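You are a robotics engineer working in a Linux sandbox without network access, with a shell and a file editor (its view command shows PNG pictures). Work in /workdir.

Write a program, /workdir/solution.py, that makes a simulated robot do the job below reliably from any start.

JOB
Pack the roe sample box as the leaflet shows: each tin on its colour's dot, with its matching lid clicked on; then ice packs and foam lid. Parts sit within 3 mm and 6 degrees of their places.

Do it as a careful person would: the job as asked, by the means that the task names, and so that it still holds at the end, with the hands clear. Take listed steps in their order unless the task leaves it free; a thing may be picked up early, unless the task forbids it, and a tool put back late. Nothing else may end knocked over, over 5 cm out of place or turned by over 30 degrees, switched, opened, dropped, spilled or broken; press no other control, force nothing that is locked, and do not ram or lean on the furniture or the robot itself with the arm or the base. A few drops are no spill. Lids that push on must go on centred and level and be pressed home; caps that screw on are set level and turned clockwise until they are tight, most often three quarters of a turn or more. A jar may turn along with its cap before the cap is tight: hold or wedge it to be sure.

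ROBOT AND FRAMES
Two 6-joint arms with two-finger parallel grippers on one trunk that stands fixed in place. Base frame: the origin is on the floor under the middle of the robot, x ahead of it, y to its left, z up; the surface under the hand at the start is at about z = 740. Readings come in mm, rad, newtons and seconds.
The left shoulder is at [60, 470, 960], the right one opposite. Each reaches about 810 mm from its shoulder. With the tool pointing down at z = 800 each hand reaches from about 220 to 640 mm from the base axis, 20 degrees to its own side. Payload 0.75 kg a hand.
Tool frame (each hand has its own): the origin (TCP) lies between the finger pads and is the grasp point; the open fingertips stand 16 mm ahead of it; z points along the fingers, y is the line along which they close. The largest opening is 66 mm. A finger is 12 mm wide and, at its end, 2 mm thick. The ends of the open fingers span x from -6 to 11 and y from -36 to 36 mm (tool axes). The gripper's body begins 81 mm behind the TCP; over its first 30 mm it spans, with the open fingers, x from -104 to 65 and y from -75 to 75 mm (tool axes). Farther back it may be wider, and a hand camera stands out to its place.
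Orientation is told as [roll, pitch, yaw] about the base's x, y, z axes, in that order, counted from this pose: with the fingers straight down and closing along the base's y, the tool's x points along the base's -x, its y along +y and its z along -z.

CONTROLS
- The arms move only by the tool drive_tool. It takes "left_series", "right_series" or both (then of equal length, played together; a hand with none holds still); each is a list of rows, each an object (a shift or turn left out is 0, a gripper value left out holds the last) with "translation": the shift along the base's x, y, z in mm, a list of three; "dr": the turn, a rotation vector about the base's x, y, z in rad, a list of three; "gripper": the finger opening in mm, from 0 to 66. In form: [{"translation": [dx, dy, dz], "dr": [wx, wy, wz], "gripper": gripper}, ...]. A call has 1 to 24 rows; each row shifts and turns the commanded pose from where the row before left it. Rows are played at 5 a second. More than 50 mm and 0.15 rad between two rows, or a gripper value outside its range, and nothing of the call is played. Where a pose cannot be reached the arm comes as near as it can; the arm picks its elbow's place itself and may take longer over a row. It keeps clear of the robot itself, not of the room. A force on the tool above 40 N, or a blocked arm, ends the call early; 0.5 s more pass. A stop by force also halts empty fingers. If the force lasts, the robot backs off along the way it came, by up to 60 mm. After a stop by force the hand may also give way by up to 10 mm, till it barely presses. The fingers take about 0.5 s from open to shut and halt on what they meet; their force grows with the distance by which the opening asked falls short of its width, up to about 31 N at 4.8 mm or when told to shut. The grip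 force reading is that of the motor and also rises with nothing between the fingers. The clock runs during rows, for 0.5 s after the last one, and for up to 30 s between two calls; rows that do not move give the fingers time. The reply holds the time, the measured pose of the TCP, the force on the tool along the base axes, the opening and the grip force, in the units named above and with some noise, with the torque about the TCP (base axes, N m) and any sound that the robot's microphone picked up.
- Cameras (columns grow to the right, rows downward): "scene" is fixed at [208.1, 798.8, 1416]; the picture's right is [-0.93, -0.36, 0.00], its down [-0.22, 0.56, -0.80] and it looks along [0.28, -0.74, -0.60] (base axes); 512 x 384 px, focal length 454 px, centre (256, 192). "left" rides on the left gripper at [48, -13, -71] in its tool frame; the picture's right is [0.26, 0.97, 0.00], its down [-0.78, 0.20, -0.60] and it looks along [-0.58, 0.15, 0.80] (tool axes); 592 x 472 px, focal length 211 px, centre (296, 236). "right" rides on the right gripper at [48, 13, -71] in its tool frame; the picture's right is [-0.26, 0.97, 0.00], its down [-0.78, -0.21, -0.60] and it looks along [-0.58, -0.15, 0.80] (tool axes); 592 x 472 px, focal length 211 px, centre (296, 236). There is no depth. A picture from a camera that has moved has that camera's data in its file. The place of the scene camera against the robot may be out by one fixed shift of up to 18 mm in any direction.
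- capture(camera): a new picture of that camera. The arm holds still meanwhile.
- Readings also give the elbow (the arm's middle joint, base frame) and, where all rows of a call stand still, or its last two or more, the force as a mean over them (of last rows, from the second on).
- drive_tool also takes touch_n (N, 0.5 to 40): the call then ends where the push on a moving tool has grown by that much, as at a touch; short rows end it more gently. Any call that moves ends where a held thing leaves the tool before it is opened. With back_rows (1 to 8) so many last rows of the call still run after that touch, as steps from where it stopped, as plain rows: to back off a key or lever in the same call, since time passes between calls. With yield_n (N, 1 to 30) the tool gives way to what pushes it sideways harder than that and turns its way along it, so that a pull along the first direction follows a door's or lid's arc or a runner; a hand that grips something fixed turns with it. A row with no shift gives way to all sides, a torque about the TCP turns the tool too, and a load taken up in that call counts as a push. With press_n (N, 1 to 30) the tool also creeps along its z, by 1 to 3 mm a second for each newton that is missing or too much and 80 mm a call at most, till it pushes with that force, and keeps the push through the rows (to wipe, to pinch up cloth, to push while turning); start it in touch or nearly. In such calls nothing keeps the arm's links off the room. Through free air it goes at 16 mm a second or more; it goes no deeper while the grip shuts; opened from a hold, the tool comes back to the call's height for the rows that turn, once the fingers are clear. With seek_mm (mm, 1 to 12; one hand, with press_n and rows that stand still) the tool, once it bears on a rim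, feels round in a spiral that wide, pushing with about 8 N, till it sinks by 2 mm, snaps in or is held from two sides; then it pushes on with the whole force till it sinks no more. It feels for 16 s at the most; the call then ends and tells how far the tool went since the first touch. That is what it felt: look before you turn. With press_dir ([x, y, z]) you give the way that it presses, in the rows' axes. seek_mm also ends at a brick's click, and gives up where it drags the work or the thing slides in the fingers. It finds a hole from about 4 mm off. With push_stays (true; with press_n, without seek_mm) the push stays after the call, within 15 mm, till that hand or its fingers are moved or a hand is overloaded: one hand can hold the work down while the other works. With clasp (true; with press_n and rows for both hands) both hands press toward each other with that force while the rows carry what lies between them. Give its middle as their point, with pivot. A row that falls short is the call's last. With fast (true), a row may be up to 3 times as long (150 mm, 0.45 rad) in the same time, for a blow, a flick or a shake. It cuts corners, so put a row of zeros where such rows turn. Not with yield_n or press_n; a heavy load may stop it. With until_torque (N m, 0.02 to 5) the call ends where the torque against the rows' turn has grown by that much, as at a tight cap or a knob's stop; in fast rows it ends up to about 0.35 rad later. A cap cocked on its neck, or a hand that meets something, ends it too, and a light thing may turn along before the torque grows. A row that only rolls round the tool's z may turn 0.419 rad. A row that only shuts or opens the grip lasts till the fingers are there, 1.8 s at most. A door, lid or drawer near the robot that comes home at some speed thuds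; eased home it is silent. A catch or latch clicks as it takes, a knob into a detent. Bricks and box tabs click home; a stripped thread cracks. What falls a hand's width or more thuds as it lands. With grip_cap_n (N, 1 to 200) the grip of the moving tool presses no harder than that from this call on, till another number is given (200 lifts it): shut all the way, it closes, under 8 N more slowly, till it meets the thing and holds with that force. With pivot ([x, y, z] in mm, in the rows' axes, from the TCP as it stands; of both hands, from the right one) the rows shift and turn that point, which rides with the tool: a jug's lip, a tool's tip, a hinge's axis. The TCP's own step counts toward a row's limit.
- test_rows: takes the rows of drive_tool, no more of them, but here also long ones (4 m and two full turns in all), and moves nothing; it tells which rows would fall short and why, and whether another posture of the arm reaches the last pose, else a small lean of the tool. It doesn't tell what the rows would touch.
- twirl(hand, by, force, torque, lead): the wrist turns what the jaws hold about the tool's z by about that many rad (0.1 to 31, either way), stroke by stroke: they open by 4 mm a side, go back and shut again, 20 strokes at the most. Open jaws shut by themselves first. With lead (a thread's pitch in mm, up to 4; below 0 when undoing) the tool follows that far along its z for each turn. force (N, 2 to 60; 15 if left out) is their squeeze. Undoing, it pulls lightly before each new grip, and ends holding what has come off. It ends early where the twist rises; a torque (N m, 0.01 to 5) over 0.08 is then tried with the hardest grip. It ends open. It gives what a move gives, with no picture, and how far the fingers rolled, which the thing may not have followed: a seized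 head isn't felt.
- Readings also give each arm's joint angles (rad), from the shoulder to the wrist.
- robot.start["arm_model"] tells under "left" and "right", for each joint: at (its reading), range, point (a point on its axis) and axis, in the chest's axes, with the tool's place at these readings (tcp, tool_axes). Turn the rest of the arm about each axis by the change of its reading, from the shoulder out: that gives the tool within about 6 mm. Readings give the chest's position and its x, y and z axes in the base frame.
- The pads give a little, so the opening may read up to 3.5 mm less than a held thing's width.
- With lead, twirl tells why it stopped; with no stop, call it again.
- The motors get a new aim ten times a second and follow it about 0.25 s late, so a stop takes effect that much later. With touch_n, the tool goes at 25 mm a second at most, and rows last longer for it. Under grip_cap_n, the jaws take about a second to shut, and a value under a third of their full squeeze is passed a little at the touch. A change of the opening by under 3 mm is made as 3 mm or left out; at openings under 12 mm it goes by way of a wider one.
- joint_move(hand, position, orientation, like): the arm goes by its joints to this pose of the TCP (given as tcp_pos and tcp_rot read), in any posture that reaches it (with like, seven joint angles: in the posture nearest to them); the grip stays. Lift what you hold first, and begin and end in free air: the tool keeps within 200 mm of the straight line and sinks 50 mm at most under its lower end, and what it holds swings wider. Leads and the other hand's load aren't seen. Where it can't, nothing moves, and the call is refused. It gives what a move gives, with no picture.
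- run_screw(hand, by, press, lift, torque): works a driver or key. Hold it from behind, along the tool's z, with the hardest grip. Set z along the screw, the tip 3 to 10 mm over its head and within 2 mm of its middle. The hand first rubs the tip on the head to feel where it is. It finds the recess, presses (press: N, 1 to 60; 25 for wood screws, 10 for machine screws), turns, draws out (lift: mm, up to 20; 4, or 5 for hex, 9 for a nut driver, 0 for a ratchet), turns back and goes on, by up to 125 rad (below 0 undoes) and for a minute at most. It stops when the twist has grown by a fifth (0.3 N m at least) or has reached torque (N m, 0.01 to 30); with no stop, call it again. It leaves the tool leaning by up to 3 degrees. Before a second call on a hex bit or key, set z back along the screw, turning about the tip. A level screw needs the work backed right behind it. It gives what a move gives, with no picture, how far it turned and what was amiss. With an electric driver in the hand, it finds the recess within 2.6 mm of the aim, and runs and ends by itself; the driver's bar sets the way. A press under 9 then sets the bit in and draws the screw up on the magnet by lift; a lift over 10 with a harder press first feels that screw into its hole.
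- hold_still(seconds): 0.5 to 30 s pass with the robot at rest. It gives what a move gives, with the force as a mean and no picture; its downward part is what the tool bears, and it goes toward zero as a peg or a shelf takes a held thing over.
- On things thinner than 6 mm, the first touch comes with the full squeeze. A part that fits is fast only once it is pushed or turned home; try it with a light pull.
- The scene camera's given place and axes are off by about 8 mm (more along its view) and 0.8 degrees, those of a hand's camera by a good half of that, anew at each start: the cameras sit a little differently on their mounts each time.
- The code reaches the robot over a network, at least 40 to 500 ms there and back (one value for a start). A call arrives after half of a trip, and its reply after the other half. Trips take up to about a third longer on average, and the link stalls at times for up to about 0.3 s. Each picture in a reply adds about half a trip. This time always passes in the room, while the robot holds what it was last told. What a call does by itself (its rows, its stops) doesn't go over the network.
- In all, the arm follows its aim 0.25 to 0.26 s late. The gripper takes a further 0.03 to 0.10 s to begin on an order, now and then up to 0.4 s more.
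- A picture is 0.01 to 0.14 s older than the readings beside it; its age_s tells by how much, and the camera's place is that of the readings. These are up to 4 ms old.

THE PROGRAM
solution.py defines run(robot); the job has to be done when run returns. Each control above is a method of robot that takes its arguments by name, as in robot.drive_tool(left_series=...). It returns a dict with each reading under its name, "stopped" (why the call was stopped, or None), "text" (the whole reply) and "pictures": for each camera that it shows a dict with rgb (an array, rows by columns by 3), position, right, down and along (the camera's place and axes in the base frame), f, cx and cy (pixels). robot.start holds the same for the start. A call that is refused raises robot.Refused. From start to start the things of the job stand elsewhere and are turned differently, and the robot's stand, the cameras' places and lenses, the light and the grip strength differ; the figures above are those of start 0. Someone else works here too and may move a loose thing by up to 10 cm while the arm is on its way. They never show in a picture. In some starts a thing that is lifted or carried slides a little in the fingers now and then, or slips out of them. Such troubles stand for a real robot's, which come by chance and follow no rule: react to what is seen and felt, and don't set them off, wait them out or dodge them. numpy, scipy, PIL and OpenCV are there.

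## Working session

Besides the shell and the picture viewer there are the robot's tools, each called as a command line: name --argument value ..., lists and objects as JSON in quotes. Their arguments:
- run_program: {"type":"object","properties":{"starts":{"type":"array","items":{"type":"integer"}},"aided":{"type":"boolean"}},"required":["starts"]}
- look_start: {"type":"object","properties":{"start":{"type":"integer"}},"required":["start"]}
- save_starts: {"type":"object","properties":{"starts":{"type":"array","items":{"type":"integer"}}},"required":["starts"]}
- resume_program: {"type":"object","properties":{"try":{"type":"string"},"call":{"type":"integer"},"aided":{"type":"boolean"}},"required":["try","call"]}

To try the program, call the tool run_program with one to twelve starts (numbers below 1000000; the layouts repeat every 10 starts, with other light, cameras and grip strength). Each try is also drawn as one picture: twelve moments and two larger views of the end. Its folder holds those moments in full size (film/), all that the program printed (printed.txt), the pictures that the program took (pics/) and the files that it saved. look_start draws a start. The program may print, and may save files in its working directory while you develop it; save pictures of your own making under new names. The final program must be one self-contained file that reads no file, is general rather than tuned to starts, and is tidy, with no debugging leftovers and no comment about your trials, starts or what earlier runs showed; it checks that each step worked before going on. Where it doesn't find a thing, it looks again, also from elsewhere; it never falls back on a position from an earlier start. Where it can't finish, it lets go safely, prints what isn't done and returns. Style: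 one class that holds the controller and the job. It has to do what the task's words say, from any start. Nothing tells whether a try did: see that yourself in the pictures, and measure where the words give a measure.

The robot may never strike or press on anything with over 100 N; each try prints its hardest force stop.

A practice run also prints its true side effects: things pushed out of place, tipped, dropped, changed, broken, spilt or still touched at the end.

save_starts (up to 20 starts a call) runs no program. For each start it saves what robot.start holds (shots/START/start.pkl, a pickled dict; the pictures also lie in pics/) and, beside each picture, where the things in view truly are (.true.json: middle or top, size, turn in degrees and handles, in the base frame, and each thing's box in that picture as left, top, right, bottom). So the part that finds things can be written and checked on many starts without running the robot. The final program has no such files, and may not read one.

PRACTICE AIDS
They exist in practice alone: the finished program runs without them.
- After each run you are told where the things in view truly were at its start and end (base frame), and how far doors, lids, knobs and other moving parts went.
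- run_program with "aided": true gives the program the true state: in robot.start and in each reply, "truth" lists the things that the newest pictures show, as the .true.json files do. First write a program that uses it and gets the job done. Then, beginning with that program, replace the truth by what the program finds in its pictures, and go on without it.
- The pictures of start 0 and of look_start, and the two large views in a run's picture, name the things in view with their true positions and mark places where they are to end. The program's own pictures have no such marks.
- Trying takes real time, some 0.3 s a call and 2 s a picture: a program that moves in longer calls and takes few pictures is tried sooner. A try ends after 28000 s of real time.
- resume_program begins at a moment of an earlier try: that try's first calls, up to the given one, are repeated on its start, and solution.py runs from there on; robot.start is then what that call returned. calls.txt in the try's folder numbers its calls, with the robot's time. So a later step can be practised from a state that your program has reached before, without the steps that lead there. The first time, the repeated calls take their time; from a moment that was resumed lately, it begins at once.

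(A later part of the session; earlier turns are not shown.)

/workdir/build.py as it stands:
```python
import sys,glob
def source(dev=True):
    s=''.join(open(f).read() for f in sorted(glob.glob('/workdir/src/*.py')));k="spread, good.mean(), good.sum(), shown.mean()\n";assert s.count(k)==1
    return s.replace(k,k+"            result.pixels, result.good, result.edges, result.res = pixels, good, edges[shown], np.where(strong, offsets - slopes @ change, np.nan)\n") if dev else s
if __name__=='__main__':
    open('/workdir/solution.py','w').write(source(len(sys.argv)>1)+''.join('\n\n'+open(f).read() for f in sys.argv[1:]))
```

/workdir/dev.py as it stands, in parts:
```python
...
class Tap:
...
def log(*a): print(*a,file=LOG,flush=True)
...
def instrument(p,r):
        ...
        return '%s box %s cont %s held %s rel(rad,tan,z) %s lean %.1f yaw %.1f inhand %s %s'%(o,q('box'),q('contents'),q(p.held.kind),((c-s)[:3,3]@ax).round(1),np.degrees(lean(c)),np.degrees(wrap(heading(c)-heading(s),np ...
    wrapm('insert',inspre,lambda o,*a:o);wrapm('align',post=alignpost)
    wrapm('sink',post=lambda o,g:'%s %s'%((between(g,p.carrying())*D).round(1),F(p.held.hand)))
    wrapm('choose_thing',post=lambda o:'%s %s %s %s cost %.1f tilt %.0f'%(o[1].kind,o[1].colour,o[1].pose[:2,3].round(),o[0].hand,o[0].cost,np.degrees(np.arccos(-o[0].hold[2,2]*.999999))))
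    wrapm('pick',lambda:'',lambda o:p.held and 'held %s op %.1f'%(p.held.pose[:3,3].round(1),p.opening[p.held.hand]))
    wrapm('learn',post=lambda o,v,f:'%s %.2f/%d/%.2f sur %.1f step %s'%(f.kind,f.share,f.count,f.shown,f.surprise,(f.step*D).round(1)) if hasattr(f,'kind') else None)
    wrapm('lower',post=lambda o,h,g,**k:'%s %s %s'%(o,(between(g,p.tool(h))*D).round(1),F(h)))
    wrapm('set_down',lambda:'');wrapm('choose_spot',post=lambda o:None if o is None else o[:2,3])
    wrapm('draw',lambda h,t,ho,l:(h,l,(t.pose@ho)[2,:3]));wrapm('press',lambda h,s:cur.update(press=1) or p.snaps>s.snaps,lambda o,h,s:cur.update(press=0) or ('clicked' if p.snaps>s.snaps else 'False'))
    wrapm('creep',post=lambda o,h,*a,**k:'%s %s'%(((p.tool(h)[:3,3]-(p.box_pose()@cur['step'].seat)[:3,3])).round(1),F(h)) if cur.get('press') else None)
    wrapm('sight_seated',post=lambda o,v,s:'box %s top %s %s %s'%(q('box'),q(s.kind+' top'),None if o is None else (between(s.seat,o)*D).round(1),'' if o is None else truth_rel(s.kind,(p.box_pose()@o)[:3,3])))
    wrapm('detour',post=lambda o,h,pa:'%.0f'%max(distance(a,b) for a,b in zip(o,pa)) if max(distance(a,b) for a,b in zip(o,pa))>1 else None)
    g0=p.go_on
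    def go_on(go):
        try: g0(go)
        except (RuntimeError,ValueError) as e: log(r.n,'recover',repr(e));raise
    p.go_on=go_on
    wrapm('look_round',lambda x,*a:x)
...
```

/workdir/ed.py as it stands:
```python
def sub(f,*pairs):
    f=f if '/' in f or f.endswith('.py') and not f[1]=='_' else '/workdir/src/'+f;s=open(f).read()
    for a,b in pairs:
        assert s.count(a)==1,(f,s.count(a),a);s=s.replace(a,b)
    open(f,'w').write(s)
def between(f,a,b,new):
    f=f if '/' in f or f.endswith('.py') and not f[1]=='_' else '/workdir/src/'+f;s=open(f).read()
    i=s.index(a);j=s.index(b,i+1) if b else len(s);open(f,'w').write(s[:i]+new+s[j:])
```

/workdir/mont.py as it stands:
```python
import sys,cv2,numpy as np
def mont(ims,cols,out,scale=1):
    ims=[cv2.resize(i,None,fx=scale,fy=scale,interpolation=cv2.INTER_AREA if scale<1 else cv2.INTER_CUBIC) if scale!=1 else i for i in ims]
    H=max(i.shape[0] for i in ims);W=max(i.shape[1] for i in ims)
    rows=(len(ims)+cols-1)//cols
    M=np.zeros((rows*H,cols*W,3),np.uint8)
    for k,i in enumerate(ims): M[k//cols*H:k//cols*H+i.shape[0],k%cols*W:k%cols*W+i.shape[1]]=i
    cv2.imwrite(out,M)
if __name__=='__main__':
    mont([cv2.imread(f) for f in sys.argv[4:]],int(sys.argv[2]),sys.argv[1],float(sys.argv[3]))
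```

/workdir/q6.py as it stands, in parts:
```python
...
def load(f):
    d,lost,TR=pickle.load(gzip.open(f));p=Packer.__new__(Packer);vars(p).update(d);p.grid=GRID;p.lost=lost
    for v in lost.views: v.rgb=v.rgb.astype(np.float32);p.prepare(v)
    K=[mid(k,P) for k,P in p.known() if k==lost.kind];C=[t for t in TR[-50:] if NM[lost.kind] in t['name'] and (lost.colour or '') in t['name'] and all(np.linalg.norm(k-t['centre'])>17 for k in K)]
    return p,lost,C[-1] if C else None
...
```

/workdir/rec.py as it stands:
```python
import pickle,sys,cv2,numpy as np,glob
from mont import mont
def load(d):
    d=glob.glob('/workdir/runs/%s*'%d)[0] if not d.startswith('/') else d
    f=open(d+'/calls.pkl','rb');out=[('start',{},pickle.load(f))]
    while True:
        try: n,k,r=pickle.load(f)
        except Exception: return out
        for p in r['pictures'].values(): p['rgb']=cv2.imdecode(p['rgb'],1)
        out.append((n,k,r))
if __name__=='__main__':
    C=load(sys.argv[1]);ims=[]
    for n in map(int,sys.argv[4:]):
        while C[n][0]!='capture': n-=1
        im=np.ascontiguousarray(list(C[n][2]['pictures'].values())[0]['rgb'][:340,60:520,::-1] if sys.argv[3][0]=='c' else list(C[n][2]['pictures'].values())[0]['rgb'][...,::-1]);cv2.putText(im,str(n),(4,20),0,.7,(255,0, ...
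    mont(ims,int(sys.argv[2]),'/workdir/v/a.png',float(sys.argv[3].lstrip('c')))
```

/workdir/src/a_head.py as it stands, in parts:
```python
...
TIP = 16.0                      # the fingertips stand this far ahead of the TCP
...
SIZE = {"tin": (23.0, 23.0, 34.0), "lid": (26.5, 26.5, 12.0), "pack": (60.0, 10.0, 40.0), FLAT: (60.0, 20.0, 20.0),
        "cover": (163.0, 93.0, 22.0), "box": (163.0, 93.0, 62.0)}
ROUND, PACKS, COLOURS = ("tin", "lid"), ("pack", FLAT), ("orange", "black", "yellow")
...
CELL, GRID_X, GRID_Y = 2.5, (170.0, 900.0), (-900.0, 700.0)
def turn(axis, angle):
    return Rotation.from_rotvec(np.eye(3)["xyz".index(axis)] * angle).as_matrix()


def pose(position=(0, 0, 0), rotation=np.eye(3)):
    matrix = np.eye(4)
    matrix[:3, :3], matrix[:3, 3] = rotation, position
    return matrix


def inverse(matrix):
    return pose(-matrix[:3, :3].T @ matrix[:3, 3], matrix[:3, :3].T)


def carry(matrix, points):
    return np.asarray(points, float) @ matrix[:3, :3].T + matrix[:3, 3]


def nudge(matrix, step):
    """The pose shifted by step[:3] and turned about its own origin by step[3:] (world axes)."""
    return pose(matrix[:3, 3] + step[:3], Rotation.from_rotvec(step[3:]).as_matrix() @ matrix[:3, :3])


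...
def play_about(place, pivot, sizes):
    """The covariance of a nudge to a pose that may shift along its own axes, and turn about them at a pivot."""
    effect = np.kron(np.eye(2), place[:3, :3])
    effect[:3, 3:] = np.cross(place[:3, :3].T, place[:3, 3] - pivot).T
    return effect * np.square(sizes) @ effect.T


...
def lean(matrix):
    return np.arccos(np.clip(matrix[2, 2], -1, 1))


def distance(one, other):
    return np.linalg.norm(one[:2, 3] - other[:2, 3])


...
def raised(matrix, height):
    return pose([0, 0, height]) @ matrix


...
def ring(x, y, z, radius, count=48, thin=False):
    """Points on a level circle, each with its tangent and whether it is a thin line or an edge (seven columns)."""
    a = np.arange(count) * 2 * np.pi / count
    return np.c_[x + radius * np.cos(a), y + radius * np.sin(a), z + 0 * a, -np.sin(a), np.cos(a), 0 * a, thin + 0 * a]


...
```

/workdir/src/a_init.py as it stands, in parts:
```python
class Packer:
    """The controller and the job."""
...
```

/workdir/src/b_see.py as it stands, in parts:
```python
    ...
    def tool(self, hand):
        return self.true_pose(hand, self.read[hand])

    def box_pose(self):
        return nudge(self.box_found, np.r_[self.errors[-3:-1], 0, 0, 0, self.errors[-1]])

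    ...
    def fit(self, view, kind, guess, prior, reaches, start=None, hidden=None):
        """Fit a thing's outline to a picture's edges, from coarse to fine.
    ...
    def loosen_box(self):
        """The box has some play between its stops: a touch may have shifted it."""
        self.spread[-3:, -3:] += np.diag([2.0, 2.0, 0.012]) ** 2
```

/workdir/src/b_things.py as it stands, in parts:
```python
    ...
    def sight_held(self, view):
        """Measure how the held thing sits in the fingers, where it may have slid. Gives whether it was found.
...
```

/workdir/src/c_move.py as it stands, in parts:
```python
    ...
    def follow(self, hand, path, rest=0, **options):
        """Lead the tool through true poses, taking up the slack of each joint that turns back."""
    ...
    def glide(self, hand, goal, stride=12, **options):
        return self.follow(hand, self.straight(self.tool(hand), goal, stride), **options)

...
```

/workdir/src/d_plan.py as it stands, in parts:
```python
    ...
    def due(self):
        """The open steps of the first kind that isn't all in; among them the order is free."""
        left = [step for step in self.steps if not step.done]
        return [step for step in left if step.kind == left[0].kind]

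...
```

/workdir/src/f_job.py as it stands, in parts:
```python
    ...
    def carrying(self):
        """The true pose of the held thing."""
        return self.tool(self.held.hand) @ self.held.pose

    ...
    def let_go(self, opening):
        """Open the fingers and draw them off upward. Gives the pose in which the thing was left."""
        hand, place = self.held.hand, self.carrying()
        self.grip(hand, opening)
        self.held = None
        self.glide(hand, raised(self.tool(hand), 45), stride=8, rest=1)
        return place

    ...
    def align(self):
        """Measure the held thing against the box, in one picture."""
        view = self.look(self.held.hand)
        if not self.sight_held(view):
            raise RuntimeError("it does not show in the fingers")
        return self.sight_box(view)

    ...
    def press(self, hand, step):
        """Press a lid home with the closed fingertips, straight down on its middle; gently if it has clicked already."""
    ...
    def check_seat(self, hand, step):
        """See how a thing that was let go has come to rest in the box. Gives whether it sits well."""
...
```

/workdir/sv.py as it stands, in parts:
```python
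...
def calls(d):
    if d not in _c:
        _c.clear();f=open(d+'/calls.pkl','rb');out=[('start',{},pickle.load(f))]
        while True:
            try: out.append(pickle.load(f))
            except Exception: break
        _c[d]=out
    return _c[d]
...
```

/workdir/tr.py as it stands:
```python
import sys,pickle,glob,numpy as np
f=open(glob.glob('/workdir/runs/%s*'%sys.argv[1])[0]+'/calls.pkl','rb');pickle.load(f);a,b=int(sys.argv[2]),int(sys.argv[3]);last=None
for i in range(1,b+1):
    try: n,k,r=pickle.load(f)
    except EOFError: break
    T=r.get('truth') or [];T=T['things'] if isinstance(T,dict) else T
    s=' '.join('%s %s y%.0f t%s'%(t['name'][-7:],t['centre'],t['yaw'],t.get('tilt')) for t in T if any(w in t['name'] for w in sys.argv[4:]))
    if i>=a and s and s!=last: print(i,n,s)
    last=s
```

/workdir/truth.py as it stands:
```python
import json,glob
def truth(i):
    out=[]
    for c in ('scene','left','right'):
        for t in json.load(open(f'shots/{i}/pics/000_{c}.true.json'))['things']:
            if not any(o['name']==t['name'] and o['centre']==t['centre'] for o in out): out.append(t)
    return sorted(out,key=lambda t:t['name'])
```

```bash
cd /workdir && cat > x12.py <<'E'
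def run(robot):
    import traceback,gzip,glob
    d,n,mode=open('/workdir/resume.txt').read().split()
    r=Tap(robot);p=Packer.__new__(Packer);vars(p).update(pickle.load(gzip.open(glob.glob('/workdir/runs/%s*'%d)[0]+'/states/%s.pkl.gz'%n)))
    x,y=np.meshgrid(np.arange(*GRID_X,CELL),np.arange(*GRID_Y,CELL),indexing='ij');p.grid=np.dstack([x,y,0*x]);p.robot=r
    instrument(p,r)
    step=min(p.due(),key=lambda s:distance(p.box_pose()@s.seat,p.carrying()));held=p.held;hand=held.hand
    def tell(w):
        T=r.last['truth'];T=T['things'] if isinstance(T,dict) else T;c=(p.box_pose()@step.seat)[:2,3]
        print(r.n,w,[(t['name'][-7:],t['centre'],t['tilt']) for t in T if np.hypot(*(c-t['centre'][:2]))<30 and 'tin' in t['name']],p.snaps)
    step.thing,step.release,step.found=held,p.tool(hand),step.seat
    p.let_go(step.opening)
    for k in range(3):
        try: ok=p.check_seat(hand,step)
        except RuntimeError as e: ok=e;step.found=step.seat;p.lost=None
        tell('seat %s lean %.0f %s'%(ok,np.degrees(lean(step.found)),(step.found[:3,3]-step.seat[:3,3]).round(1)))
        if p.snaps>step.snaps: break
        seat=step.seat
        if mode=='high':
            rim=carry(step.found,ring(0,0,12,15,24)[:,:3]);top=rim[rim[:,2].argmax()];step.seat=pose(top-[0,0,12])
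        try: p.press(hand,step)
        except KeyError: traceback.print_exc()
        step.seat=seat;tell('pressed')
E
sed -i "s/wrapm('creep',post=lambda o,h,\*a,\*\*k:'%s %s'%(((p.tool(h)\[:3,3\]-(p.box_pose()@cur\['step'\].seat)/wrapm('creep',post=lambda o,h,*a,**k:'%s %s'%(((p.tool(h)[:3,3]-(p.box_pose()@cur['press'].seat)/; s/cur.update(press=1)/cur.update(press=s)/" dev.py && grep -c "cur\['press'\].seat" dev.py; echo "040 251 mid" > resume.txt; python3 build.py dev.py x12.py
```

```text
1
```

resume_program --try "040_start105" --call 694 --aided true

```text
start 105: the program ran to its end; ended at 1149 s after 59 calls; force stops 0; side effects: none; picture: runs/041_start105/film.png
truly, at the start (base frame, mm): orange roe tin middle [554.0, 190.0, 757.0], turned -128.0 degrees; orange roe tin middle [552.0, 105.0, 757.0], turned 6.0 degrees; black roe tin middle [715.0, 213.0, 757.0], turned 118.0 degrees; black roe tin middle [633.0, 108.0, 757.0], turned -57.0 degrees; yellow roe tin middle [638.0, 297.0, 757.0], turned -99.0 degrees; yellow roe tin middle [553.0, 304.0, 757.0], turned -24.0 degrees; small ice pack middle [318.0, -94.0, 760.0], turned -83.0 degrees; small ice pack middle [397.0, -162.0, 760.0], turned 93.0 degrees; foam box lid middle [510.0, -538.0, 762.0], turned 159.0 degrees; orange tin lid middle [338.0, 179.0, 746.0], turned 107.0 degrees; orange tin lid middle [458.0, 73.0, 746.0], turned -51.0 degrees; black tin lid middle [446.0, 325.0, 746.0], turned 176.0 degrees; black tin lid middle [333.0, 31.0, 746.0], turned -32.0 degrees; yellow tin lid middle [355.0, 309.0, 746.0], turned -107.0 degrees; yellow tin lid middle [443.0, 161.0, 746.0], turned -14.0 degrees; foam sample box middle [545.0, -150.0, 771.0],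 turned -90.0 degrees
truly, at the end (base frame, mm): orange roe tin middle [507.0, -79.0, 768.0], turned -49.0 degrees; orange roe tin middle [566.0, -52.0, 784.0], turned 17.0 degrees; black roe tin middle [577.0, -148.0, 768.0], turned 109.0 degrees; black roe tin middle [508.0, -148.0, 768.0], turned -83.0 degrees; yellow roe tin middle [578.0, -218.0, 768.0], turned -36.0 degrees; yellow roe tin middle [508.0, -218.0, 768.0], turned 50.0 degrees; small ice pack middle [318.0, -94.0, 760.0], turned -83.0 degrees; small ice pack middle [391.0, -162.0, 760.0], turned 99.0 degrees; foam box lid middle [510.0, -538.0, 762.0], turned 159.0 degrees; orange tin lid middle [535.0, -18.0, 780.0], turned 7.0 degrees; orange tin lid middle [458.0, 73.0, 746.0], turned -51.0 degrees; black tin lid middle [446.0, 325.0, 746.0], turned 176.0 degrees; black tin lid middle [508.0, -148.0, 782.0], turned -73.0 degrees; yellow tin lid middle [355.0, 309.0, 746.0], turned -107.0 degrees; yellow tin lid middle [443.0, 161.0, 746.0], turned -14.0 degrees; foam sample box middle [543.0, -148.0, 769.0], turned -90.0 degrees
9 seat it does not show in its seat lean 0 [0. 0. 0.] [('roe tin', [581.0, -78.0, 771.0], 0), ('tin lid', [585.0, -75.0, 789.0], 18)] 1
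21 pressed [('roe tin', [565.0, -54.0, 787.0], 88)] 1
28 seat it does not show in its seat lean 0 [0. 0. 0.] [('roe tin', [566.0, -54.0, 787.0], 88)] 1
40 pressed [('roe tin', [566.0, -52.0, 784.0], 88)] 1
47 seat it does not show in its seat lean 0 [0. 0. 0.] [('roe tin', [566.0, -52.0, 784.0], 88)] 1
59 pressed [('roe tin', [566.0, -52.0, 784.0], 88)] 1
```

```bash
cd /workdir && head -24 runs/041_start105/log.txt | cut -c1-170; python3 tr.py 041 1 22 "orange" | sed 's/tin lid \[458[^t]*t0//; s/roe tin \[51[0-9][^t]*t0//' | cut -c1-200; python3 rec.py 041 3 c1.0 3 5 7 23 25 27
```

```text
4   sight_seated box 0.97/92 top 0.37/56 None 
6   sight_seated box 0.95/76 top 0.36/48 None 
8   sight_seated box 0.95/76 top 0.34/44 None 
8 lose ('lid', array([571., -75., 778.]))
9 press False
13   creep [-0.2 -1.2 32.3] F[10.  9.  8.] op0.0  
14   creep [-0.4 -3.9 31.5] F[12. 11. 16.] op0.0  
15   creep [  5.6 -13.5  28.1] F[14.  9. 22.] op0.0  
16   creep [  4.1 -30.5   7.8] F[ 9.  2. 25.] op0.0  
17   creep [  4.1 -30.3   7.4] F[ 7.  1. 32.] op0.0  
18   creep [  4.1 -30.2   7.3] F[ 6.  3. 33.] op0.0  
19   creep [  3.9 -29.7   7.2] F[ 6.  0. 38.] op0.0  
20   creep [ 10.8 -23.3  24.6] F[ -7. -13.   4.] op0.0  
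21   press False
23   sight_seated box 0.18/18 top 0.11/16 None 
25   sight_seated box 0.23/19 top 0.16/21 None 
27   sight_seated box 0.27/20 top 0.19/19 None 
27 lose ('lid', array([567., -75., 778.]))
28 press False
32   creep [-11.   -8.5   9.1] F[2. 1. 4.] op0.0  
33   creep [-14.1 -12.5  -0.3] F[ 6.  6. 11.] op0.0  
34   creep [-13.8 -12.7   2.9] F[ 3.  4. 25.] op0.0  
35   creep [-14.  -12.5   3.1] F[ 2.  2. 27.] op0.0  
36   creep [-14.1 -12.6   2.2] F[ 1.  2. 31.] op0.0  
1 drive_tool  roe tin [582.0, -78.0, 771.0] y-2 t0 tin lid [586.0, -75.0, 789.0] y53 t18 
2 drive_tool  roe tin [581.0, -78.0, 771.0] y-2 t0 tin lid [585.0, -75.0, 789.0] y53 t18 
13 drive_tool  roe tin [581.0, -78.0, 771.0] y-2 t0 tin lid [584.0, -76.0, 789.0] y53 t18 
14 drive_tool  roe tin [579.0, -79.0, 770.0] y-2 t0 tin lid [583.0, -77.0, 789.0] y53 t18 
15 drive_tool roe tin [508.0, -80.0, 770.0] y-48 t0 roe tin [577.0, -80.0, 770.0] y-3 t1 tin lid [581.0, -79.0, 789.0] y54 t18 
16 drive_tool roe tin [509.0, -77.0, 770.0] y-48 t0 roe tin [578.0, -77.0, 770.0] y-9 t1 tin lid [582.0, -91.0, 790.0] y35 t57 
17 drive_tool roe tin [509.0, -77.0, 770.0] y-48 t0 roe tin [578.0, -77.0, 770.0] y-9 t1 tin lid [582.0, -91.0, 790.0] y36 t56 
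18 drive_tool roe tin [509.0, -77.0, 770.0] y-48 t0 roe tin [578.0, -77.0, 770.0] y-10 t1 tin lid [582.0, -91.0, 790.0] y37 t56 
19 drive_tool roe tin [509.0, -78.0, 770.0] y-48 t0 roe tin [578.0, -77.0, 770.0] y-10 t0 tin lid [582.0, -91.0, 789.0] y37 t56 
20 drive_tool roe tin [508.0, -77.0, 770.0] y-48 t0 roe tin [579.0, -73.0, 777.0] y-6 t21 tin lid [585.0, -80.0, 801.0] y51 t42 
21 drive_tool roe tin [508.0, -78.0, 770.0] y-48 t0 roe tin [565.0, -54.0, 787.0] y16 t88 tin lid [535.0, -18.0, 783.0] y6 t123 
22 drive_tool roe tin [508.0, -78.0, 770.0] y-48 t0 roe tin [566.0, -54.0, 787.0] y16 t88 tin lid [535.0, -18.0, 783.0] y6 t123 
```

```bash
cd /workdir && export OMP_NUM_THREADS=1 && cat > h1.py <<'E'
# collect held views
from t5 import *
import os,re
out=[]
for d in sorted(glob.glob('runs/031*')+glob.glob('runs/025*')+glob.glob('runs/040*')):
    want={};kind=None;k=0
    for l in open(d+'/log.txt'):
        w=l.split()
        if len(w)>2 and w[1]=='insert' and w[2] in SIZE: kind=w[2];k=0
        elif len(w)>2 and w[1]=='align':
            k+=1
            if k==1 or '040' in d and 230<int(w[0])<250: want[int(w[0])]=kind
    if '040' in d: want[253]=want[255]='lid'
    F={};f=open(d+'/fits.pkl','rb')
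    while True:
        try: n,kind,v,o,mount,bal=pickle.load(f)
        except Exception: break
        if want.get(n)==kind: F.setdefault(n,[]).append((v,o,mount,bal))
    f=open(d+'/calls.pkl','rb');pickle.load(f);n=0
    while True:
        try: _,kk,r=pickle.load(f);n+=1
        except Exception: break
        if n in F:
            v,o,mount,bal=F[n][0];best=max((x[1] for x in F[n][:3]),key=lambda o:o['count'])
            out.append(dict(d=d[5:],n=n,kind=want[n],v=v,png=r['pictures'][v['hand']]['rgb'],mount=mount,bal=bal,guess=nudge(o['pose'],-o['step']),pose=best['pose'],share=best['share'],count=best['count']))
pickle.dump(out,open('/tmp/held.pkl','wb'));print(Counter(o['kind'] for o in out))
E
python3 h1.py; cat > h2.py <<'E'
from t5 import *
H=pickle.load(open('/tmp/held.pkl','rb'))
def setup(h,guess):
    p=Packer.__new__(Packer);p.mount=h['mount'];v=Record(**h['v'],backdrop=None);v.rgb=cv2.imdecode(h['png'],1).astype(np.float32)*h['bal'][v.hand]
    tool=v.camera@inverse(p.mount[v.hand]);p.held=Record(hand=v.hand,kind=h['kind'],pose=inverse(tool)@guess);return p,v,tool
def one(i):
    h=H[i];rng=np.random.default_rng(i);p,v,tool=setup(h,h['pose']);res=[]
    for k in range(3):
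        down,pitch=(0,0) if k==0 else (rng.uniform(2,8),rng.uniform(-.15,.15)) if k==1 else (rng.uniform(-3,5),rng.choice([-1,1])*rng.uniform(.15,.33))
        if h['kind'] not in ROUND: pitch*=.6
        c=carry(tool,[0,0,12]);G=pose(c+[0,0,down],Rotation.from_rotvec(tool[:3,1]*pitch).as_matrix())@pose(-c)@h['pose']
        p,v,tool=setup(h,G);t0=time.time();ok=p.sight_held(v);e=np.linalg.norm(carry(tool@p.held.pose,p.rim(h['kind']))-carry(h['pose'],p.rim(h['kind'])),axis=1).max()
        res.append((0 if ok and e<(1.8 if h['kind'] in ROUND else 4) else 1 if not ok else 2,time.time()-t0))
    return res
if __name__=='__main__':
    from multiprocessing import Pool
    I=[i for i,h in enumerate(H) if h['share']>.64];R=Pool(2).map(one,I)
    for kind in('tin','lid','pack','cover'):
        A=np.array([r for i,r in zip(I,R) if H[i]['kind']==kind]);print(kind,len(A),'ok/none/wrong',[np.bincount(A[:,k,0].astype(int),minlength=3).tolist() for k in range(3)],A[...,1].mean(0))
    for h in H:
        if '040' in h['d'] and 230<h['n']<256:
            p,v,tool=setup(h,h['guess']);print(h['n'],p.sight_held(v),p.held.pose[:3,3],'lean %.1f'%np.degrees(lean(tool@p.held.pose)))
E
python3 h2.py
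```

```text
Counter({'lid': 135, 'tin': 128, 'pack': 41, 'cover': 21})
tin 128 ok/none/wrong [[128, 0, 0], [78, 31, 19], [60, 35, 33]] [0.02 0.02 0.02]
lid 131 ok/none/wrong [[131, 0, 0], [106, 21, 4], [106, 21, 4]] [0.02 0.02 0.02]
pack 41 ok/none/wrong [[41, 0, 0], [39, 1, 1], [26, 2, 13]] [0.03 0.03 0.03]
cover 21 ok/none/wrong [[21, 0, 0], [20, 0, 1], [14, 5, 2]] [0.02 0.02 0.02]
235 True [ 8.22  0.61 17.82] lean 3.5
237 True [ 8.21  0.56 17.87] lean 0.6
241 True [ 8.48 -0.05 23.51] lean 5.0
245 True [ 8.14 -0.09 23.75] lean 4.2
253 False [ 8.14 -0.09 23.75] lean 1.5
255 False [ 8.14 -0.09 23.75] lean 0.1
```

```bash
cd /workdir && export OMP_NUM_THREADS=1 && cat > /tmp/e.py <<'E'
from ed import *
between('b_things.py','        guess, best = tool @ held.pose, Record(share=0.0, count=0)','    def sight_seated','''        guess, along = tool @ held.pose, 1.5 if held.kind in ROUND else 0.15

        def attempt(play, slide, pitch):
            start = raised(tool @ pose([0, 0, TIP], turn("y", pitch)) @ pose([0, 0, -TIP]) @ held.pose, -slide)
            prior = play_about(start, tool[:3, 3], [along * play, 0.6, 1.5 * play, 0.012, 0.04 * play, 0.012])
            return self.fit(view, held.kind, start, prior, (4, 2, 1.5) if play == 1 else (7, 4, 2, 1.5))

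        near = attempt(1, 0, 0)
        far = max((attempt(2, slide, pitch) for slide in (-3, 0, 3, 6, 9) for pitch in (0, -0.1, 0.1, -0.22, 0.22)),
                  key=lambda one: one.count * one.share)
        best = far if far.count * far.share > 1.2 * near.count * near.share else near
        if best.share > 0.5:
            held.pose = inverse(tool) @ best.pose
        return best.share > 0.5

''')
E
PYTHONPATH=/workdir:$PYTHONPATH python3 /tmp/e.py; python3 h2.py
```

```text
tin 128 ok/none/wrong [[127, 0, 1], [118, 0, 10], [120, 0, 8]] [0.14 0.14 0.14]
lid 131 ok/none/wrong [[131, 0, 0], [131, 0, 0], [131, 0, 0]] [0.15 0.14 0.14]
pack 41 ok/none/wrong [[41, 0, 0], [38, 0, 3], [37, 0, 4]] [0.31 0.31 0.31]
cover 21 ok/none/wrong [[21, 0, 0], [21, 0, 0], [21, 0, 0]] [0.15 0.15 0.15]
235 True [ 8.74 -0.05 23.04] lean 2.9
237 True [ 8.67 -0.01 23.27] lean 5.6
241 True [ 8.51 -0.06 23.46] lean 5.1
245 True [ 8.14 -0.09 23.75] lean 4.2
253 True [10.45 -0.11 23.28] lean 17.6
255 False [ 8.14 -0.09 23.75] lean 0.1
```

```bash
cd /workdir && export OMP_NUM_THREADS=1 && cat > /tmp/e.py <<'E'
from h2 import *
for i,h in enumerate(H):
    if h['share']<=.64 or h['kind'] not in('tin','pack'): continue
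    rng=np.random.default_rng(i);p,v,tool=setup(h,h['pose'])
    for k in range(3):
        down,pitch=(0,0) if k==0 else (rng.uniform(2,8),rng.uniform(-.15,.15)) if k==1 else (rng.uniform(-3,5),rng.choice([-1,1])*rng.uniform(.15,.33))
        if h['kind'] not in ROUND: pitch*=.6
        c=carry(tool,[0,0,12]);G=pose(c+[0,0,down],Rotation.from_rotvec(tool[:3,1]*pitch).as_matrix())@pose(-c)@h['pose']
        p,v,tool=setup(h,G);L=[];f=p.fit;p.fit=lambda *a,**k:L.append(f(*a,**k)) or L[-1]
        ok=p.sight_held(v);P=tool@p.held.pose;e=np.linalg.norm(carry(P,p.rim(h['kind']))-carry(h['pose'],p.rim(h['kind'])),axis=1).max()
        if e>(1.8 if h['kind']=='tin' else 4):
            b=min(L,key=lambda o:abs(o.pose-P).sum());m=max(L,key=lambda o:o.count*o.share)
            print(h['d'],h['n'],h['kind'],k,'%.1f %.2f e %.1f'%(down,pitch,e),between(inverse(tool)@h['pose'],p.held.pose)*[1,1,1,57,57,57],'ref %.2f/%d got %.2f/%d %s best %.2f/%d'%(h['share'],h['count'],b.share,b.count,'near' if b is L[0] else '',m.share,m.count))
E
PYTHONPATH=/workdir:$PYTHONPATH python3 /tmp/e.py
```

```text
025_start53 501 pack 1 6.2 -0.03 e 15.5 [-3.11 -2.52  6.78  2.17 -7.58 -0.46] ref 0.79/65 got 0.74/65  best 0.74/65
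025_start53 501 pack 2 -2.0 0.19 e 4.1 [ 0.53 -0.21 -2.17  0.99  1.67  0.34] ref 0.79/65 got 0.90/75  best 0.90/75
025_start54 153 tin 1 3.0 0.02 e 1.9 [ 0.39  0.1  -0.68 -0.5   3.24  0.31] ref 0.73/68 got 0.74/72  best 0.74/72
025_start54 703 pack 2 -0.8 -0.19 e 4.8 [ 0.85  0.25 -2.53  0.38  1.93  0.54] ref 0.73/66 got 0.80/73  best 0.80/73
025_start55 182 tin 1 6.7 0.10 e 2.2 [ 0.44 -0.02  0.18  0.16  4.69 -0.03] ref 0.77/71 got 0.81/75  best 0.81/75
025_start55 253 tin 1 7.7 -0.06 e 2.0 [ 0.55  0.23 -0.3  -0.14  4.42 -0.02] ref 0.70/66 got 0.74/70  best 0.74/70
025_start56 119 tin 1 2.3 0.01 e 5.2 [ 0.64  0.26  3.5  -0.06  4.38 -0.03] ref 0.92/89 got 0.75/117  best 0.75/117
025_start56 273 tin 2 2.4 0.33 e 2.0 [ 0.43  0.03 -0.72 -0.11  3.57  0.06] ref 0.72/65 got 0.74/67  best 0.74/67
025_start57 147 tin 0 0.0 0.00 e 4.9 [ 2.29  0.32  1.87  0.23  4.72 -0.4 ] ref 0.80/79 got 0.76/117  best 0.76/117
025_start57 147 tin 2 -1.3 0.22 e 7.0 [ 2.73  0.55  3.23  0.18  6.72 -0.47] ref 0.80/79 got 0.64/100  best 0.64/100
025_start57 177 tin 1 3.9 -0.14 e 2.2 [-0.7  -0.03 -0.93 -0.11 -2.5   0.27] ref 0.72/115 got 0.73/114  best 0.73/114
025_start57 582 pack 2 -0.2 -0.09 e 4.1 [ 1.69 -0.04  1.27 -0.25  2.2   0.15] ref 0.77/71 got 0.81/76  best 0.81/76
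025_start58 183 tin 1 6.0 -0.02 e 2.8 [ 0.96  0.08 -1.47  0.14  3.61 -0.11] ref 0.73/68 got 0.78/72  best 0.78/72
025_start58 183 tin 2 1.2 0.18 e 2.4 [ 0.8   0.1  -1.24  0.02  3.07 -0.04] ref 0.73/68 got 0.74/68  best 0.74/68
025_start59 93 tin 1 2.9 -0.10 e 2.0 [ 0.71  0.13 -1.18 -0.07  2.38  0.02] ref 0.77/76 got 0.75/76  best 0.75/76
025_start61 648 pack 1 2.8 -0.09 e 4.0 [ 0.31 -0.02 -0.71  0.43  2.98  0.43] ref 0.91/87 got 0.97/94  best 0.97/94
031_start62 381 tin 2 1.5 -0.19 e 2.2 [ 0.72 -0.01 -0.72 -0.53  4.01  0.29] ref 0.75/69 got 0.75/70  best 0.75/70
031_start62 678 pack 2 3.9 -0.11 e 12.6 [-5.5  -0.44 -3.31  0.21 -6.97  0.22] ref 0.67/64 got 0.56/55 near best 0.60/58
031_start64 595 pack 1 7.9 0.01 e 16.5 [ 3.86  0.61 -7.66 -1.28  7.86  0.03] ref 0.85/63 got 0.79/77  best 0.79/77
031_start65 264 tin 2 5.0 -0.31 e 2.6 [-1.66 -0.27  1.87  0.06 -0.74  0.01] ref 0.92/86 got 0.72/68  best 0.72/68
031_start67 164 tin 2 4.4 0.22 e 4.7 [ 2.27  0.22  1.77  0.45  4.52 -0.58] ref 0.82/80 got 0.66/103  best 0.66/103
031_start69 345 tin 1 3.9 -0.02 e 2.8 [ 0.43  0.07 -2.49  0.46 -0.34  0.  ] ref 0.84/77 got 0.80/73 near best 0.83/76
031_start70 154 tin 2 -1.2 0.21 e 3.1 [ 0.57 -0.01  2.05 -0.23  2.77  0.29] ref 0.64/99 got 0.63/98  best 0.63/98
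031_start71 120 tin 1 2.8 -0.13 e 2.0 [ 0.7   0.01 -1.09  0.22  2.5  -0.15] ref 0.74/68 got 0.79/73  best 0.79/73
031_start71 120 tin 2 4.7 0.19 e 2.0 [ 0.7   0.02 -1.09  0.17  2.46 -0.11] ref 0.74/68 got 0.84/77  best 0.84/77
031_start71 253 tin 1 5.1 0.04 e 3.1 [ 0.74 -0.12  0.33  0.34  6.35 -0.04] ref 0.79/71 got 0.82/75  best 0.82/75
```

```bash
cd /workdir && export OMP_NUM_THREADS=1 && cat > /tmp/e2.py <<'E'
from ed import *
between('b_things.py','        def attempt(play, slide, pitch):','        if best.share > 0.5:','''        def attempt(play, reaches, slide=0, pitch=0):
            prior = play_about(guess, tool[:3, 3], [along * play, 0.6, 1.5 * play, 0.012, 0.04 * play, 0.012])
            start = raised(tool @ pose([0, 0, TIP], turn("y", pitch)) @ pose([0, 0, -TIP]) @ held.pose, -slide)
            return self.fit(view, held.kind, guess, prior, reaches, start)

        near = attempt(1, (4, 2, 1.5))
        far = max((attempt(4, (6, 4, 2, 1.5), slide, pitch) for slide in (-3, 0, 3, 6, 9) for pitch in (0, -0.1, 0.1, -0.22, 0.22)),
                  key=lambda one: one.share ** 3 * one.count)
        best = far if far.share > near.share + 0.1 and far.count > near.count else near
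''')
E
PYTHONPATH=/workdir:$PYTHONPATH python3 /tmp/e2.py; python3 h2.py;  PYTHONPATH=/workdir:$PYTHONPATH python3 /tmp/e.py
```

```text
tin 128 ok/none/wrong [[127, 0, 1], [122, 0, 6], [123, 0, 5]] [0.13 0.13 0.13]
lid 131 ok/none/wrong [[131, 0, 0], [131, 0, 0], [129, 0, 2]] [0.14 0.14 0.14]
pack 41 ok/none/wrong [[41, 0, 0], [41, 0, 0], [36, 0, 5]] [0.31 0.3  0.3 ]
cover 21 ok/none/wrong [[21, 0, 0], [21, 0, 0], [21, 0, 0]] [0.15 0.14 0.14]
235 True [ 8.74 -0.06 23.05] lean 2.9
237 True [ 8.64 -0.01 23.33] lean 5.6
241 True [ 8.43 -0.06 23.6 ] lean 5.0
245 True [ 8.14 -0.09 23.75] lean 4.2
253 True [10.49 -0.12 23.24] lean 17.7
255 False [ 8.14 -0.09 23.75] lean 0.1
025_start53 501 pack 2 -2.0 0.19 e 8.0 [ 1.93 -2.7   4.78  1.38  1.85  0.22] ref 0.79/65 got 0.73/66  best 0.73/66
025_start54 95 tin 1 3.4 -0.02 e 2.2 [ 0.31  0.11 -2.05  0.2  -0.33 -0.03] ref 0.84/77 got 0.73/66 near best 0.83/77
025_start54 153 tin 1 3.0 0.02 e 2.3 [ 0.55  0.13 -0.87 -0.49  3.92  0.3 ] ref 0.73/68 got 0.73/70  best 0.73/70
025_start54 233 tin 2 -1.1 -0.24 e 7.4 [ -4.84   0.74  -0.5   -0.1  -13.37   0.01] ref 0.82/75 got 0.77/43 near best 0.79/73
025_start54 703 pack 2 -0.8 -0.19 e 8.7 [-2.15 -0.16  3.76  0.01 -4.42  1.01] ref 0.73/66 got 0.77/73  best 0.77/73
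025_start55 182 tin 1 6.7 0.10 e 2.2 [ 0.45 -0.02  0.18  0.15  4.72 -0.03] ref 0.77/71 got 0.81/75  best 0.81/75
025_start57 177 tin 2 2.0 -0.21 e 2.2 [-0.7  -0.04 -0.94 -0.07 -2.52  0.26] ref 0.72/115 got 0.72/113  best 0.72/113
025_start58 183 tin 2 1.2 0.18 e 2.8 [ 0.96  0.08 -1.47  0.13  3.6  -0.12] ref 0.73/68 got 0.77/71  best 0.77/71
025_start61 251 tin 2 2.1 0.29 e 3.1 [ 0.7  -0.15  0.48  0.02  6.23  0.04] ref 0.80/73 got 0.81/74  best 0.81/74
031_start62 381 tin 2 1.5 -0.19 e 2.3 [ 0.74 -0.03 -0.73 -0.48  4.06  0.26] ref 0.75/69 got 0.73/68  best 0.73/68
031_start63 562 pack 2 -0.1 -0.12 e 6.9 [-1.75 -0.31  3.37  0.34 -3.13  0.3 ] ref 0.87/76 got 0.83/76  best 0.83/76
031_start64 595 pack 2 0.9 0.16 e 11.4 [ 4.55  0.15 -1.94 -0.78  8.15  0.34] ref 0.85/63 got 0.63/62 near best 0.84/62
031_start66 644 pack 2 -1.8 -0.15 e 12.6 [-2.46 -0.47  6.47  0.19 -5.85 -0.03] ref 0.70/57 got 0.71/59  best 0.71/59
031_start69 345 tin 1 3.9 -0.02 e 2.8 [ 0.43  0.07 -2.49  0.46 -0.34  0.  ] ref 0.84/77 got 0.80/73 near best 0.84/77
031_start71 120 tin 0 0.0 0.00 e 2.8 [ 1.03  0.01 -1.62  0.08  3.48 -0.08] ref 0.74/68 got 0.85/78  best 0.85/78
031_start71 120 tin 1 2.8 -0.13 e 2.1 [ 0.74  0.   -1.17  0.15  2.56 -0.16] ref 0.74/68 got 0.86/79  best 0.86/79
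031_start71 253 tin 1 5.1 0.04 e 3.0 [ 0.73 -0.12  0.31  0.33  6.33 -0.08] ref 0.79/71 got 0.84/77  best 0.84/77
```

```bash
cd /workdir && export OMP_NUM_THREADS=1 && cat > /tmp/e2.py <<'E'
from ed import *
between('b_things.py','        near = attempt(1, (4, 2, 1.5))','        if best.share > 0.5:','''        near = attempt(1, (4, 2, 1.5))
        fits = [attempt(4, (6, 4, 2, 1.5), slide, pitch) for slide in (-3, 0, 3, 6, 9) for pitch in (0, -0.1, 0.1, -0.22, 0.22)]
        best = max([near] + fits, key=lambda one: one.share ** 3 * one.count * (1.4 if one is near else 1))
''')
E
PYTHONPATH=/workdir:$PYTHONPATH python3 /tmp/e2.py; python3 h2.py | head -4; cat > x12.py <<'E'
def run(robot):
    import traceback,gzip,glob
    d,n,mode=open('/workdir/resume.txt').read().split()
    r=Tap(robot);p=Packer.__new__(Packer);vars(p).update(pickle.load(gzip.open(glob.glob('/workdir/runs/%s*'%d)[0]+'/states/%s.pkl.gz'%n)))
    x,y=np.meshgrid(np.arange(*GRID_X,CELL),np.arange(*GRID_Y,CELL),indexing='ij');p.grid=np.dstack([x,y,0*x]);p.robot=r
    step=min(p.due(),key=lambda s:distance(p.box_pose()@s.seat,p.carrying()));held=p.held;hand=held.hand
    def tell(w):
        T=r.last['truth'];T=T['things'] if isinstance(T,dict) else T;c=(p.box_pose()@step.seat)[:2,3]
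        print(r.n,w,[(t['name'][-7:],t['centre'],t['tilt']) for t in T if np.hypot(*(c-t['centre'][:2]))<30 and 'tin' in t['name']],p.snaps,p.reply[hand+'_wrist_force'],p.reply['stopped'])
    def see():
        try: ok=p.align()
        except RuntimeError: ok='no'
        q=inverse(p.box_pose()@step.seat)@p.carrying();tell('%s %s lean %.0f'%(ok,q[:3,3].round(1),np.degrees(lean(q))))
    see()
    for radius in (0,2,3.5):
        tool, middle = p.tool(hand), between(p.carrying(), p.box_pose() @ step.seat)[:3] * [1, 1, 0]
        circle = [middle + radius * turn("z", angle)[:, 0] for angle in np.arange(9) * np.pi / 4]
        p.follow(hand, [pose(shift) @ tool for shift in circle + [middle]], rest=2, press_n=3, press_dir=[0, 0, -1])
        p.loosen_box();see()
    p.glide(hand,raised(p.tool(hand),30),stride=8,rest=1);see()
E
python3 build.py dev.py x12.py
```

```text
tin 128 ok/none/wrong [[127, 0, 1], [123, 0, 5], [124, 0, 4]] [0.14 0.14 0.14]
lid 131 ok/none/wrong [[131, 0, 0], [131, 0, 0], [129, 0, 2]] [0.15 0.15 0.15]
pack 41 ok/none/wrong [[41, 0, 0], [41, 0, 0], [37, 0, 4]] [0.33 0.33 0.33]
cover 21 ok/none/wrong [[21, 0, 0], [21, 0, 0], [21, 0, 0]] [0.16 0.15 0.16]
```

resume_program --try "040_start105" --call 694 --aided true

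```text
start 105: the program ran to its end; ended at 1078 s after 9 calls; force stops 0; side effects: rb lid0 is still touched; picture: runs/042_start105/film.png
truly, at the start (base frame, mm): orange roe tin middle [554.0, 190.0, 757.0], turned -128.0 degrees; orange roe tin middle [552.0, 105.0, 757.0], turned 6.0 degrees; black roe tin middle [715.0, 213.0, 757.0], turned 118.0 degrees; black roe tin middle [633.0, 108.0, 757.0], turned -57.0 degrees; yellow roe tin middle [638.0, 297.0, 757.0], turned -99.0 degrees; yellow roe tin middle [553.0, 304.0, 757.0], turned -24.0 degrees; small ice pack middle [318.0, -94.0, 760.0], turned -83.0 degrees; small ice pack middle [397.0, -162.0, 760.0], turned 93.0 degrees; foam box lid middle [510.0, -538.0, 762.0], turned 159.0 degrees; orange tin lid middle [338.0, 179.0, 746.0], turned 107.0 degrees; orange tin lid middle [458.0, 73.0, 746.0], turned -51.0 degrees; black tin lid middle [446.0, 325.0, 746.0], turned 176.0 degrees; black tin lid middle [333.0, 31.0, 746.0], turned -32.0 degrees; yellow tin lid middle [355.0, 309.0, 746.0], turned -107.0 degrees; yellow tin lid middle [443.0, 161.0, 746.0], turned -14.0 degrees; foam sample box middle [545.0, -150.0, 771.0], turned -90.0 degrees
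truly, at the end (base frame, mm): orange roe tin middle [508.0, -82.0, 771.0], turned -48.0 degrees; orange roe tin middle [574.0, -84.0, 777.0], turned -6.0 degrees; black roe tin middle [577.0, -153.0, 771.0], turned 106.0 degrees; black roe tin middle [508.0, -151.0, 771.0], turned -85.0 degrees; yellow roe tin middle [577.0, -222.0, 771.0], turned -37.0 degrees; yellow roe tin middle [508.0, -222.0, 771.0], turned 49.0 degrees; small ice pack middle [318.0, -94.0, 760.0], turned -83.0 degrees; small ice pack middle [391.0, -162.0, 760.0], turned 99.0 degrees; foam box lid middle [510.0, -538.0, 762.0], turned 159.0 degrees; orange tin lid middle [572.0, -85.0, 801.0], turned 51.0 degrees; orange tin lid middle [458.0, 73.0, 746.0], turned -51.0 degrees; black tin lid middle [446.0, 325.0, 746.0], turned 176.0 degrees; black tin lid middle [508.0, -151.0, 784.0], turned -75.0 degrees; yellow tin lid middle [355.0, 309.0, 746.0], turned -107.0 degrees; yellow tin lid middle [443.0, 161.0, 746.0], turned -14.0 degrees; foam sample box middle [542.0, -152.0, 771.0], turned -90.0 degrees
1 no [-6.8  8.1 -1.1] lean 1 [('roe tin', [583.0, -77.0, 771.0], 3), ('tin lid', [588.0, -74.0, 789.0], 20)] 1 [-7.9, -5.9, 13.8] None
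3 True [-2.1  3.   4. ] lean 15 [('roe tin', [577.0, -81.0, 771.0], 0), ('tin lid', [581.0, -79.0, 789.0], 19)] 1 [7.9, 6.2, 5.8] None
5 True [-1.7  2.2  3.7] lean 14 [('roe tin', [577.0, -81.0, 771.0], 0), ('tin lid', [580.0, -80.0, 789.0], 17)] 1 [14.2, 11.7, 2.9] None
7 True [ 0.  -1.   5.3] lean 13 [('roe tin', [576.0, -82.0, 771.0], 0), ('tin lid', [578.0, -82.0, 789.0], 14)] 1 [15.3, 12.4, 2.9] None
9 True [ 2.8 -6.9 17.9] lean 12 [('roe tin', [574.0, -84.0, 777.0], 19), ('tin lid', [572.0, -85.0, 801.0], 12)] 1 [12.3, 11.3, -5.5] None
```

```bash
cd /workdir && cat > /tmp/e.py <<'E'
import pickle,numpy as np
np.set_printoptions(suppress=True,precision=1,linewidth=200)
R=pickle.load(open('/tmp/ins.pkl','rb'))
for r,nx in zip(R,R[1:]):
    if r['kind']=='lid' and (r['seek'] or r['res']=='False'):
        print(r['d'],r['n'],r['res'],'seek'*r['seek'],r['al'][-1]['rel'],[s[:3].round(1).tolist() for s in r['sk'][6:]],'| next',nx['kind'],nx['res'],nx['al'][0]['lean'] if nx['al'] else None)
Q=[r for r in R if r['kind']=='lid' and r['res']=='True' and not r['seek']]
from collections import Counter
print(Counter(len(r['sk'])-6 for r in Q))
E
python3 /tmp/e.py; cat runs/02[1-5]*/log.txt runs/03[12]*/log.txt | grep -c "did not sit well"; cat runs/02[1-5]*/log.txt runs/031*/log.txt | grep "recover" | cut -d"'" -f2 | sort | uniq -c | sort -rn
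```

```text
022_start33 380 True seek [ 3.9 -3.5 17.2] [[3.2, -5.0, 11.1], [3.6, -2.8, 3.6], [0.1, -0.1, 1.4]] | next tin RAISED None
022_start37 485 False  [ 4.7 -8.9 22.8] [[-2.3, -11.3, 18.9], [2.3, -10.8, 18.3]] | next lid False 3.2
022_start37 500 False  [ 4.7 -8.6 23.1] [[-2.0, -12.5, 19.8], [0.1, -12.6, 19.2]] | next lid False 4.0
022_start37 515 False  [ 4.8  0.2 16.5] [[1.1, -4.4, 13.2], [-0.8, -7.5, 13.3]] | next lid True 0.3
022_start37 551 True seek [ 1.3  1.4 12.9] [[1.9, -0.8, 7.5], [3.0, -1.9, 6.0], [0.0, -0.2, 4.0], [0.5, -1.0, 4.9], [0.7, -0.5, 3.4]] | next lid RAISED None
024_start47 439 False seek [ 1.4  0.1 14.2] [[2.3, -2.8, 7.6], [3.2, -2.7, 6.1], [0.3, -0.4, 4.9], [0.8, -1.1, 4.9], [0.3, -0.5, 4.4]] | next lid RAISED None
024_start48 721 True seek [ 0.9 -1.2 14.5] [[2.2, -1.1, 7.4], [3.7, -0.9, 4.7], [0.3, -0.1, 3.2]] | next lid RAISED None
025_start53 457 True seek [-1.3  0.4  9.6] [[0.5, -1.0, 8.3], [2.3, -3.6, 8.1], [0.0, -0.1, 2.3]] | next pack True 0.2
025_start54 473 False  [ 0.9 -2.4 12.4] [[1.4, -1.9, 4.6], [1.8, -1.8, 3.4], [1.5, 0.2, 5.2], [1.0, 0.3, 4.6], [1.2, 0.1, 4.3]] | next lid RAISED None
031_start66 405 False  [-0.9  0.9 10.4] [[-0.9, 0.2, 5.4], [0.8, -0.5, 1.1], [0.7, -1.2, 4.4], [0.2, -1.6, 4.3], [0.2, -1.1, 4.1]] | next lid True 1.2
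031_start66 480 True seek [ 1.5  1.9 18.1] [[2.7, -0.9, 7.5], [3.9, -2.0, 6.0], [0.1, -0.2, 1.8]] | next lid True 0.8
031_start71 448 False  [ 1.7  2.2 17.8] [[3.5, -1.0, 9.0], [4.9, -2.1, 5.9], [0.1, -0.2, 6.0], [0.4, -0.2, 6.0], [0.9, -1.2, 5.7]] | next lid RAISED None
032_start103 567 True seek [-1.1  0.  11.6] [[0.2, -0.2, 7.2], [1.4, -2.3, 5.5], [0.1, 0.0, 2.3]] | next pack True 0.4
040_start105 233 False seek [-1.4 -2.  11.3] [[-4.1, 3.1, 7.9], [-0.5, 4.1, 7.1], [0.7, 1.1, 6.0], [0.7, 0.3, 5.6], [1.5, 0.7, 5.9]] | next lid RAISED None
Counter({2: 191, 3: 38, 4: 6, 5: 4})
15
    109 it slipped out of the fingers
     64 it was not where it had been seen
     31 it was not found where it fell
     28 it does not show in the fingers
     15 something is in the way
     15 it did not sit well
     15 it did not go in
      9 the table was not felt
      4 the fingers did not get round it
      2 the grip missed
```

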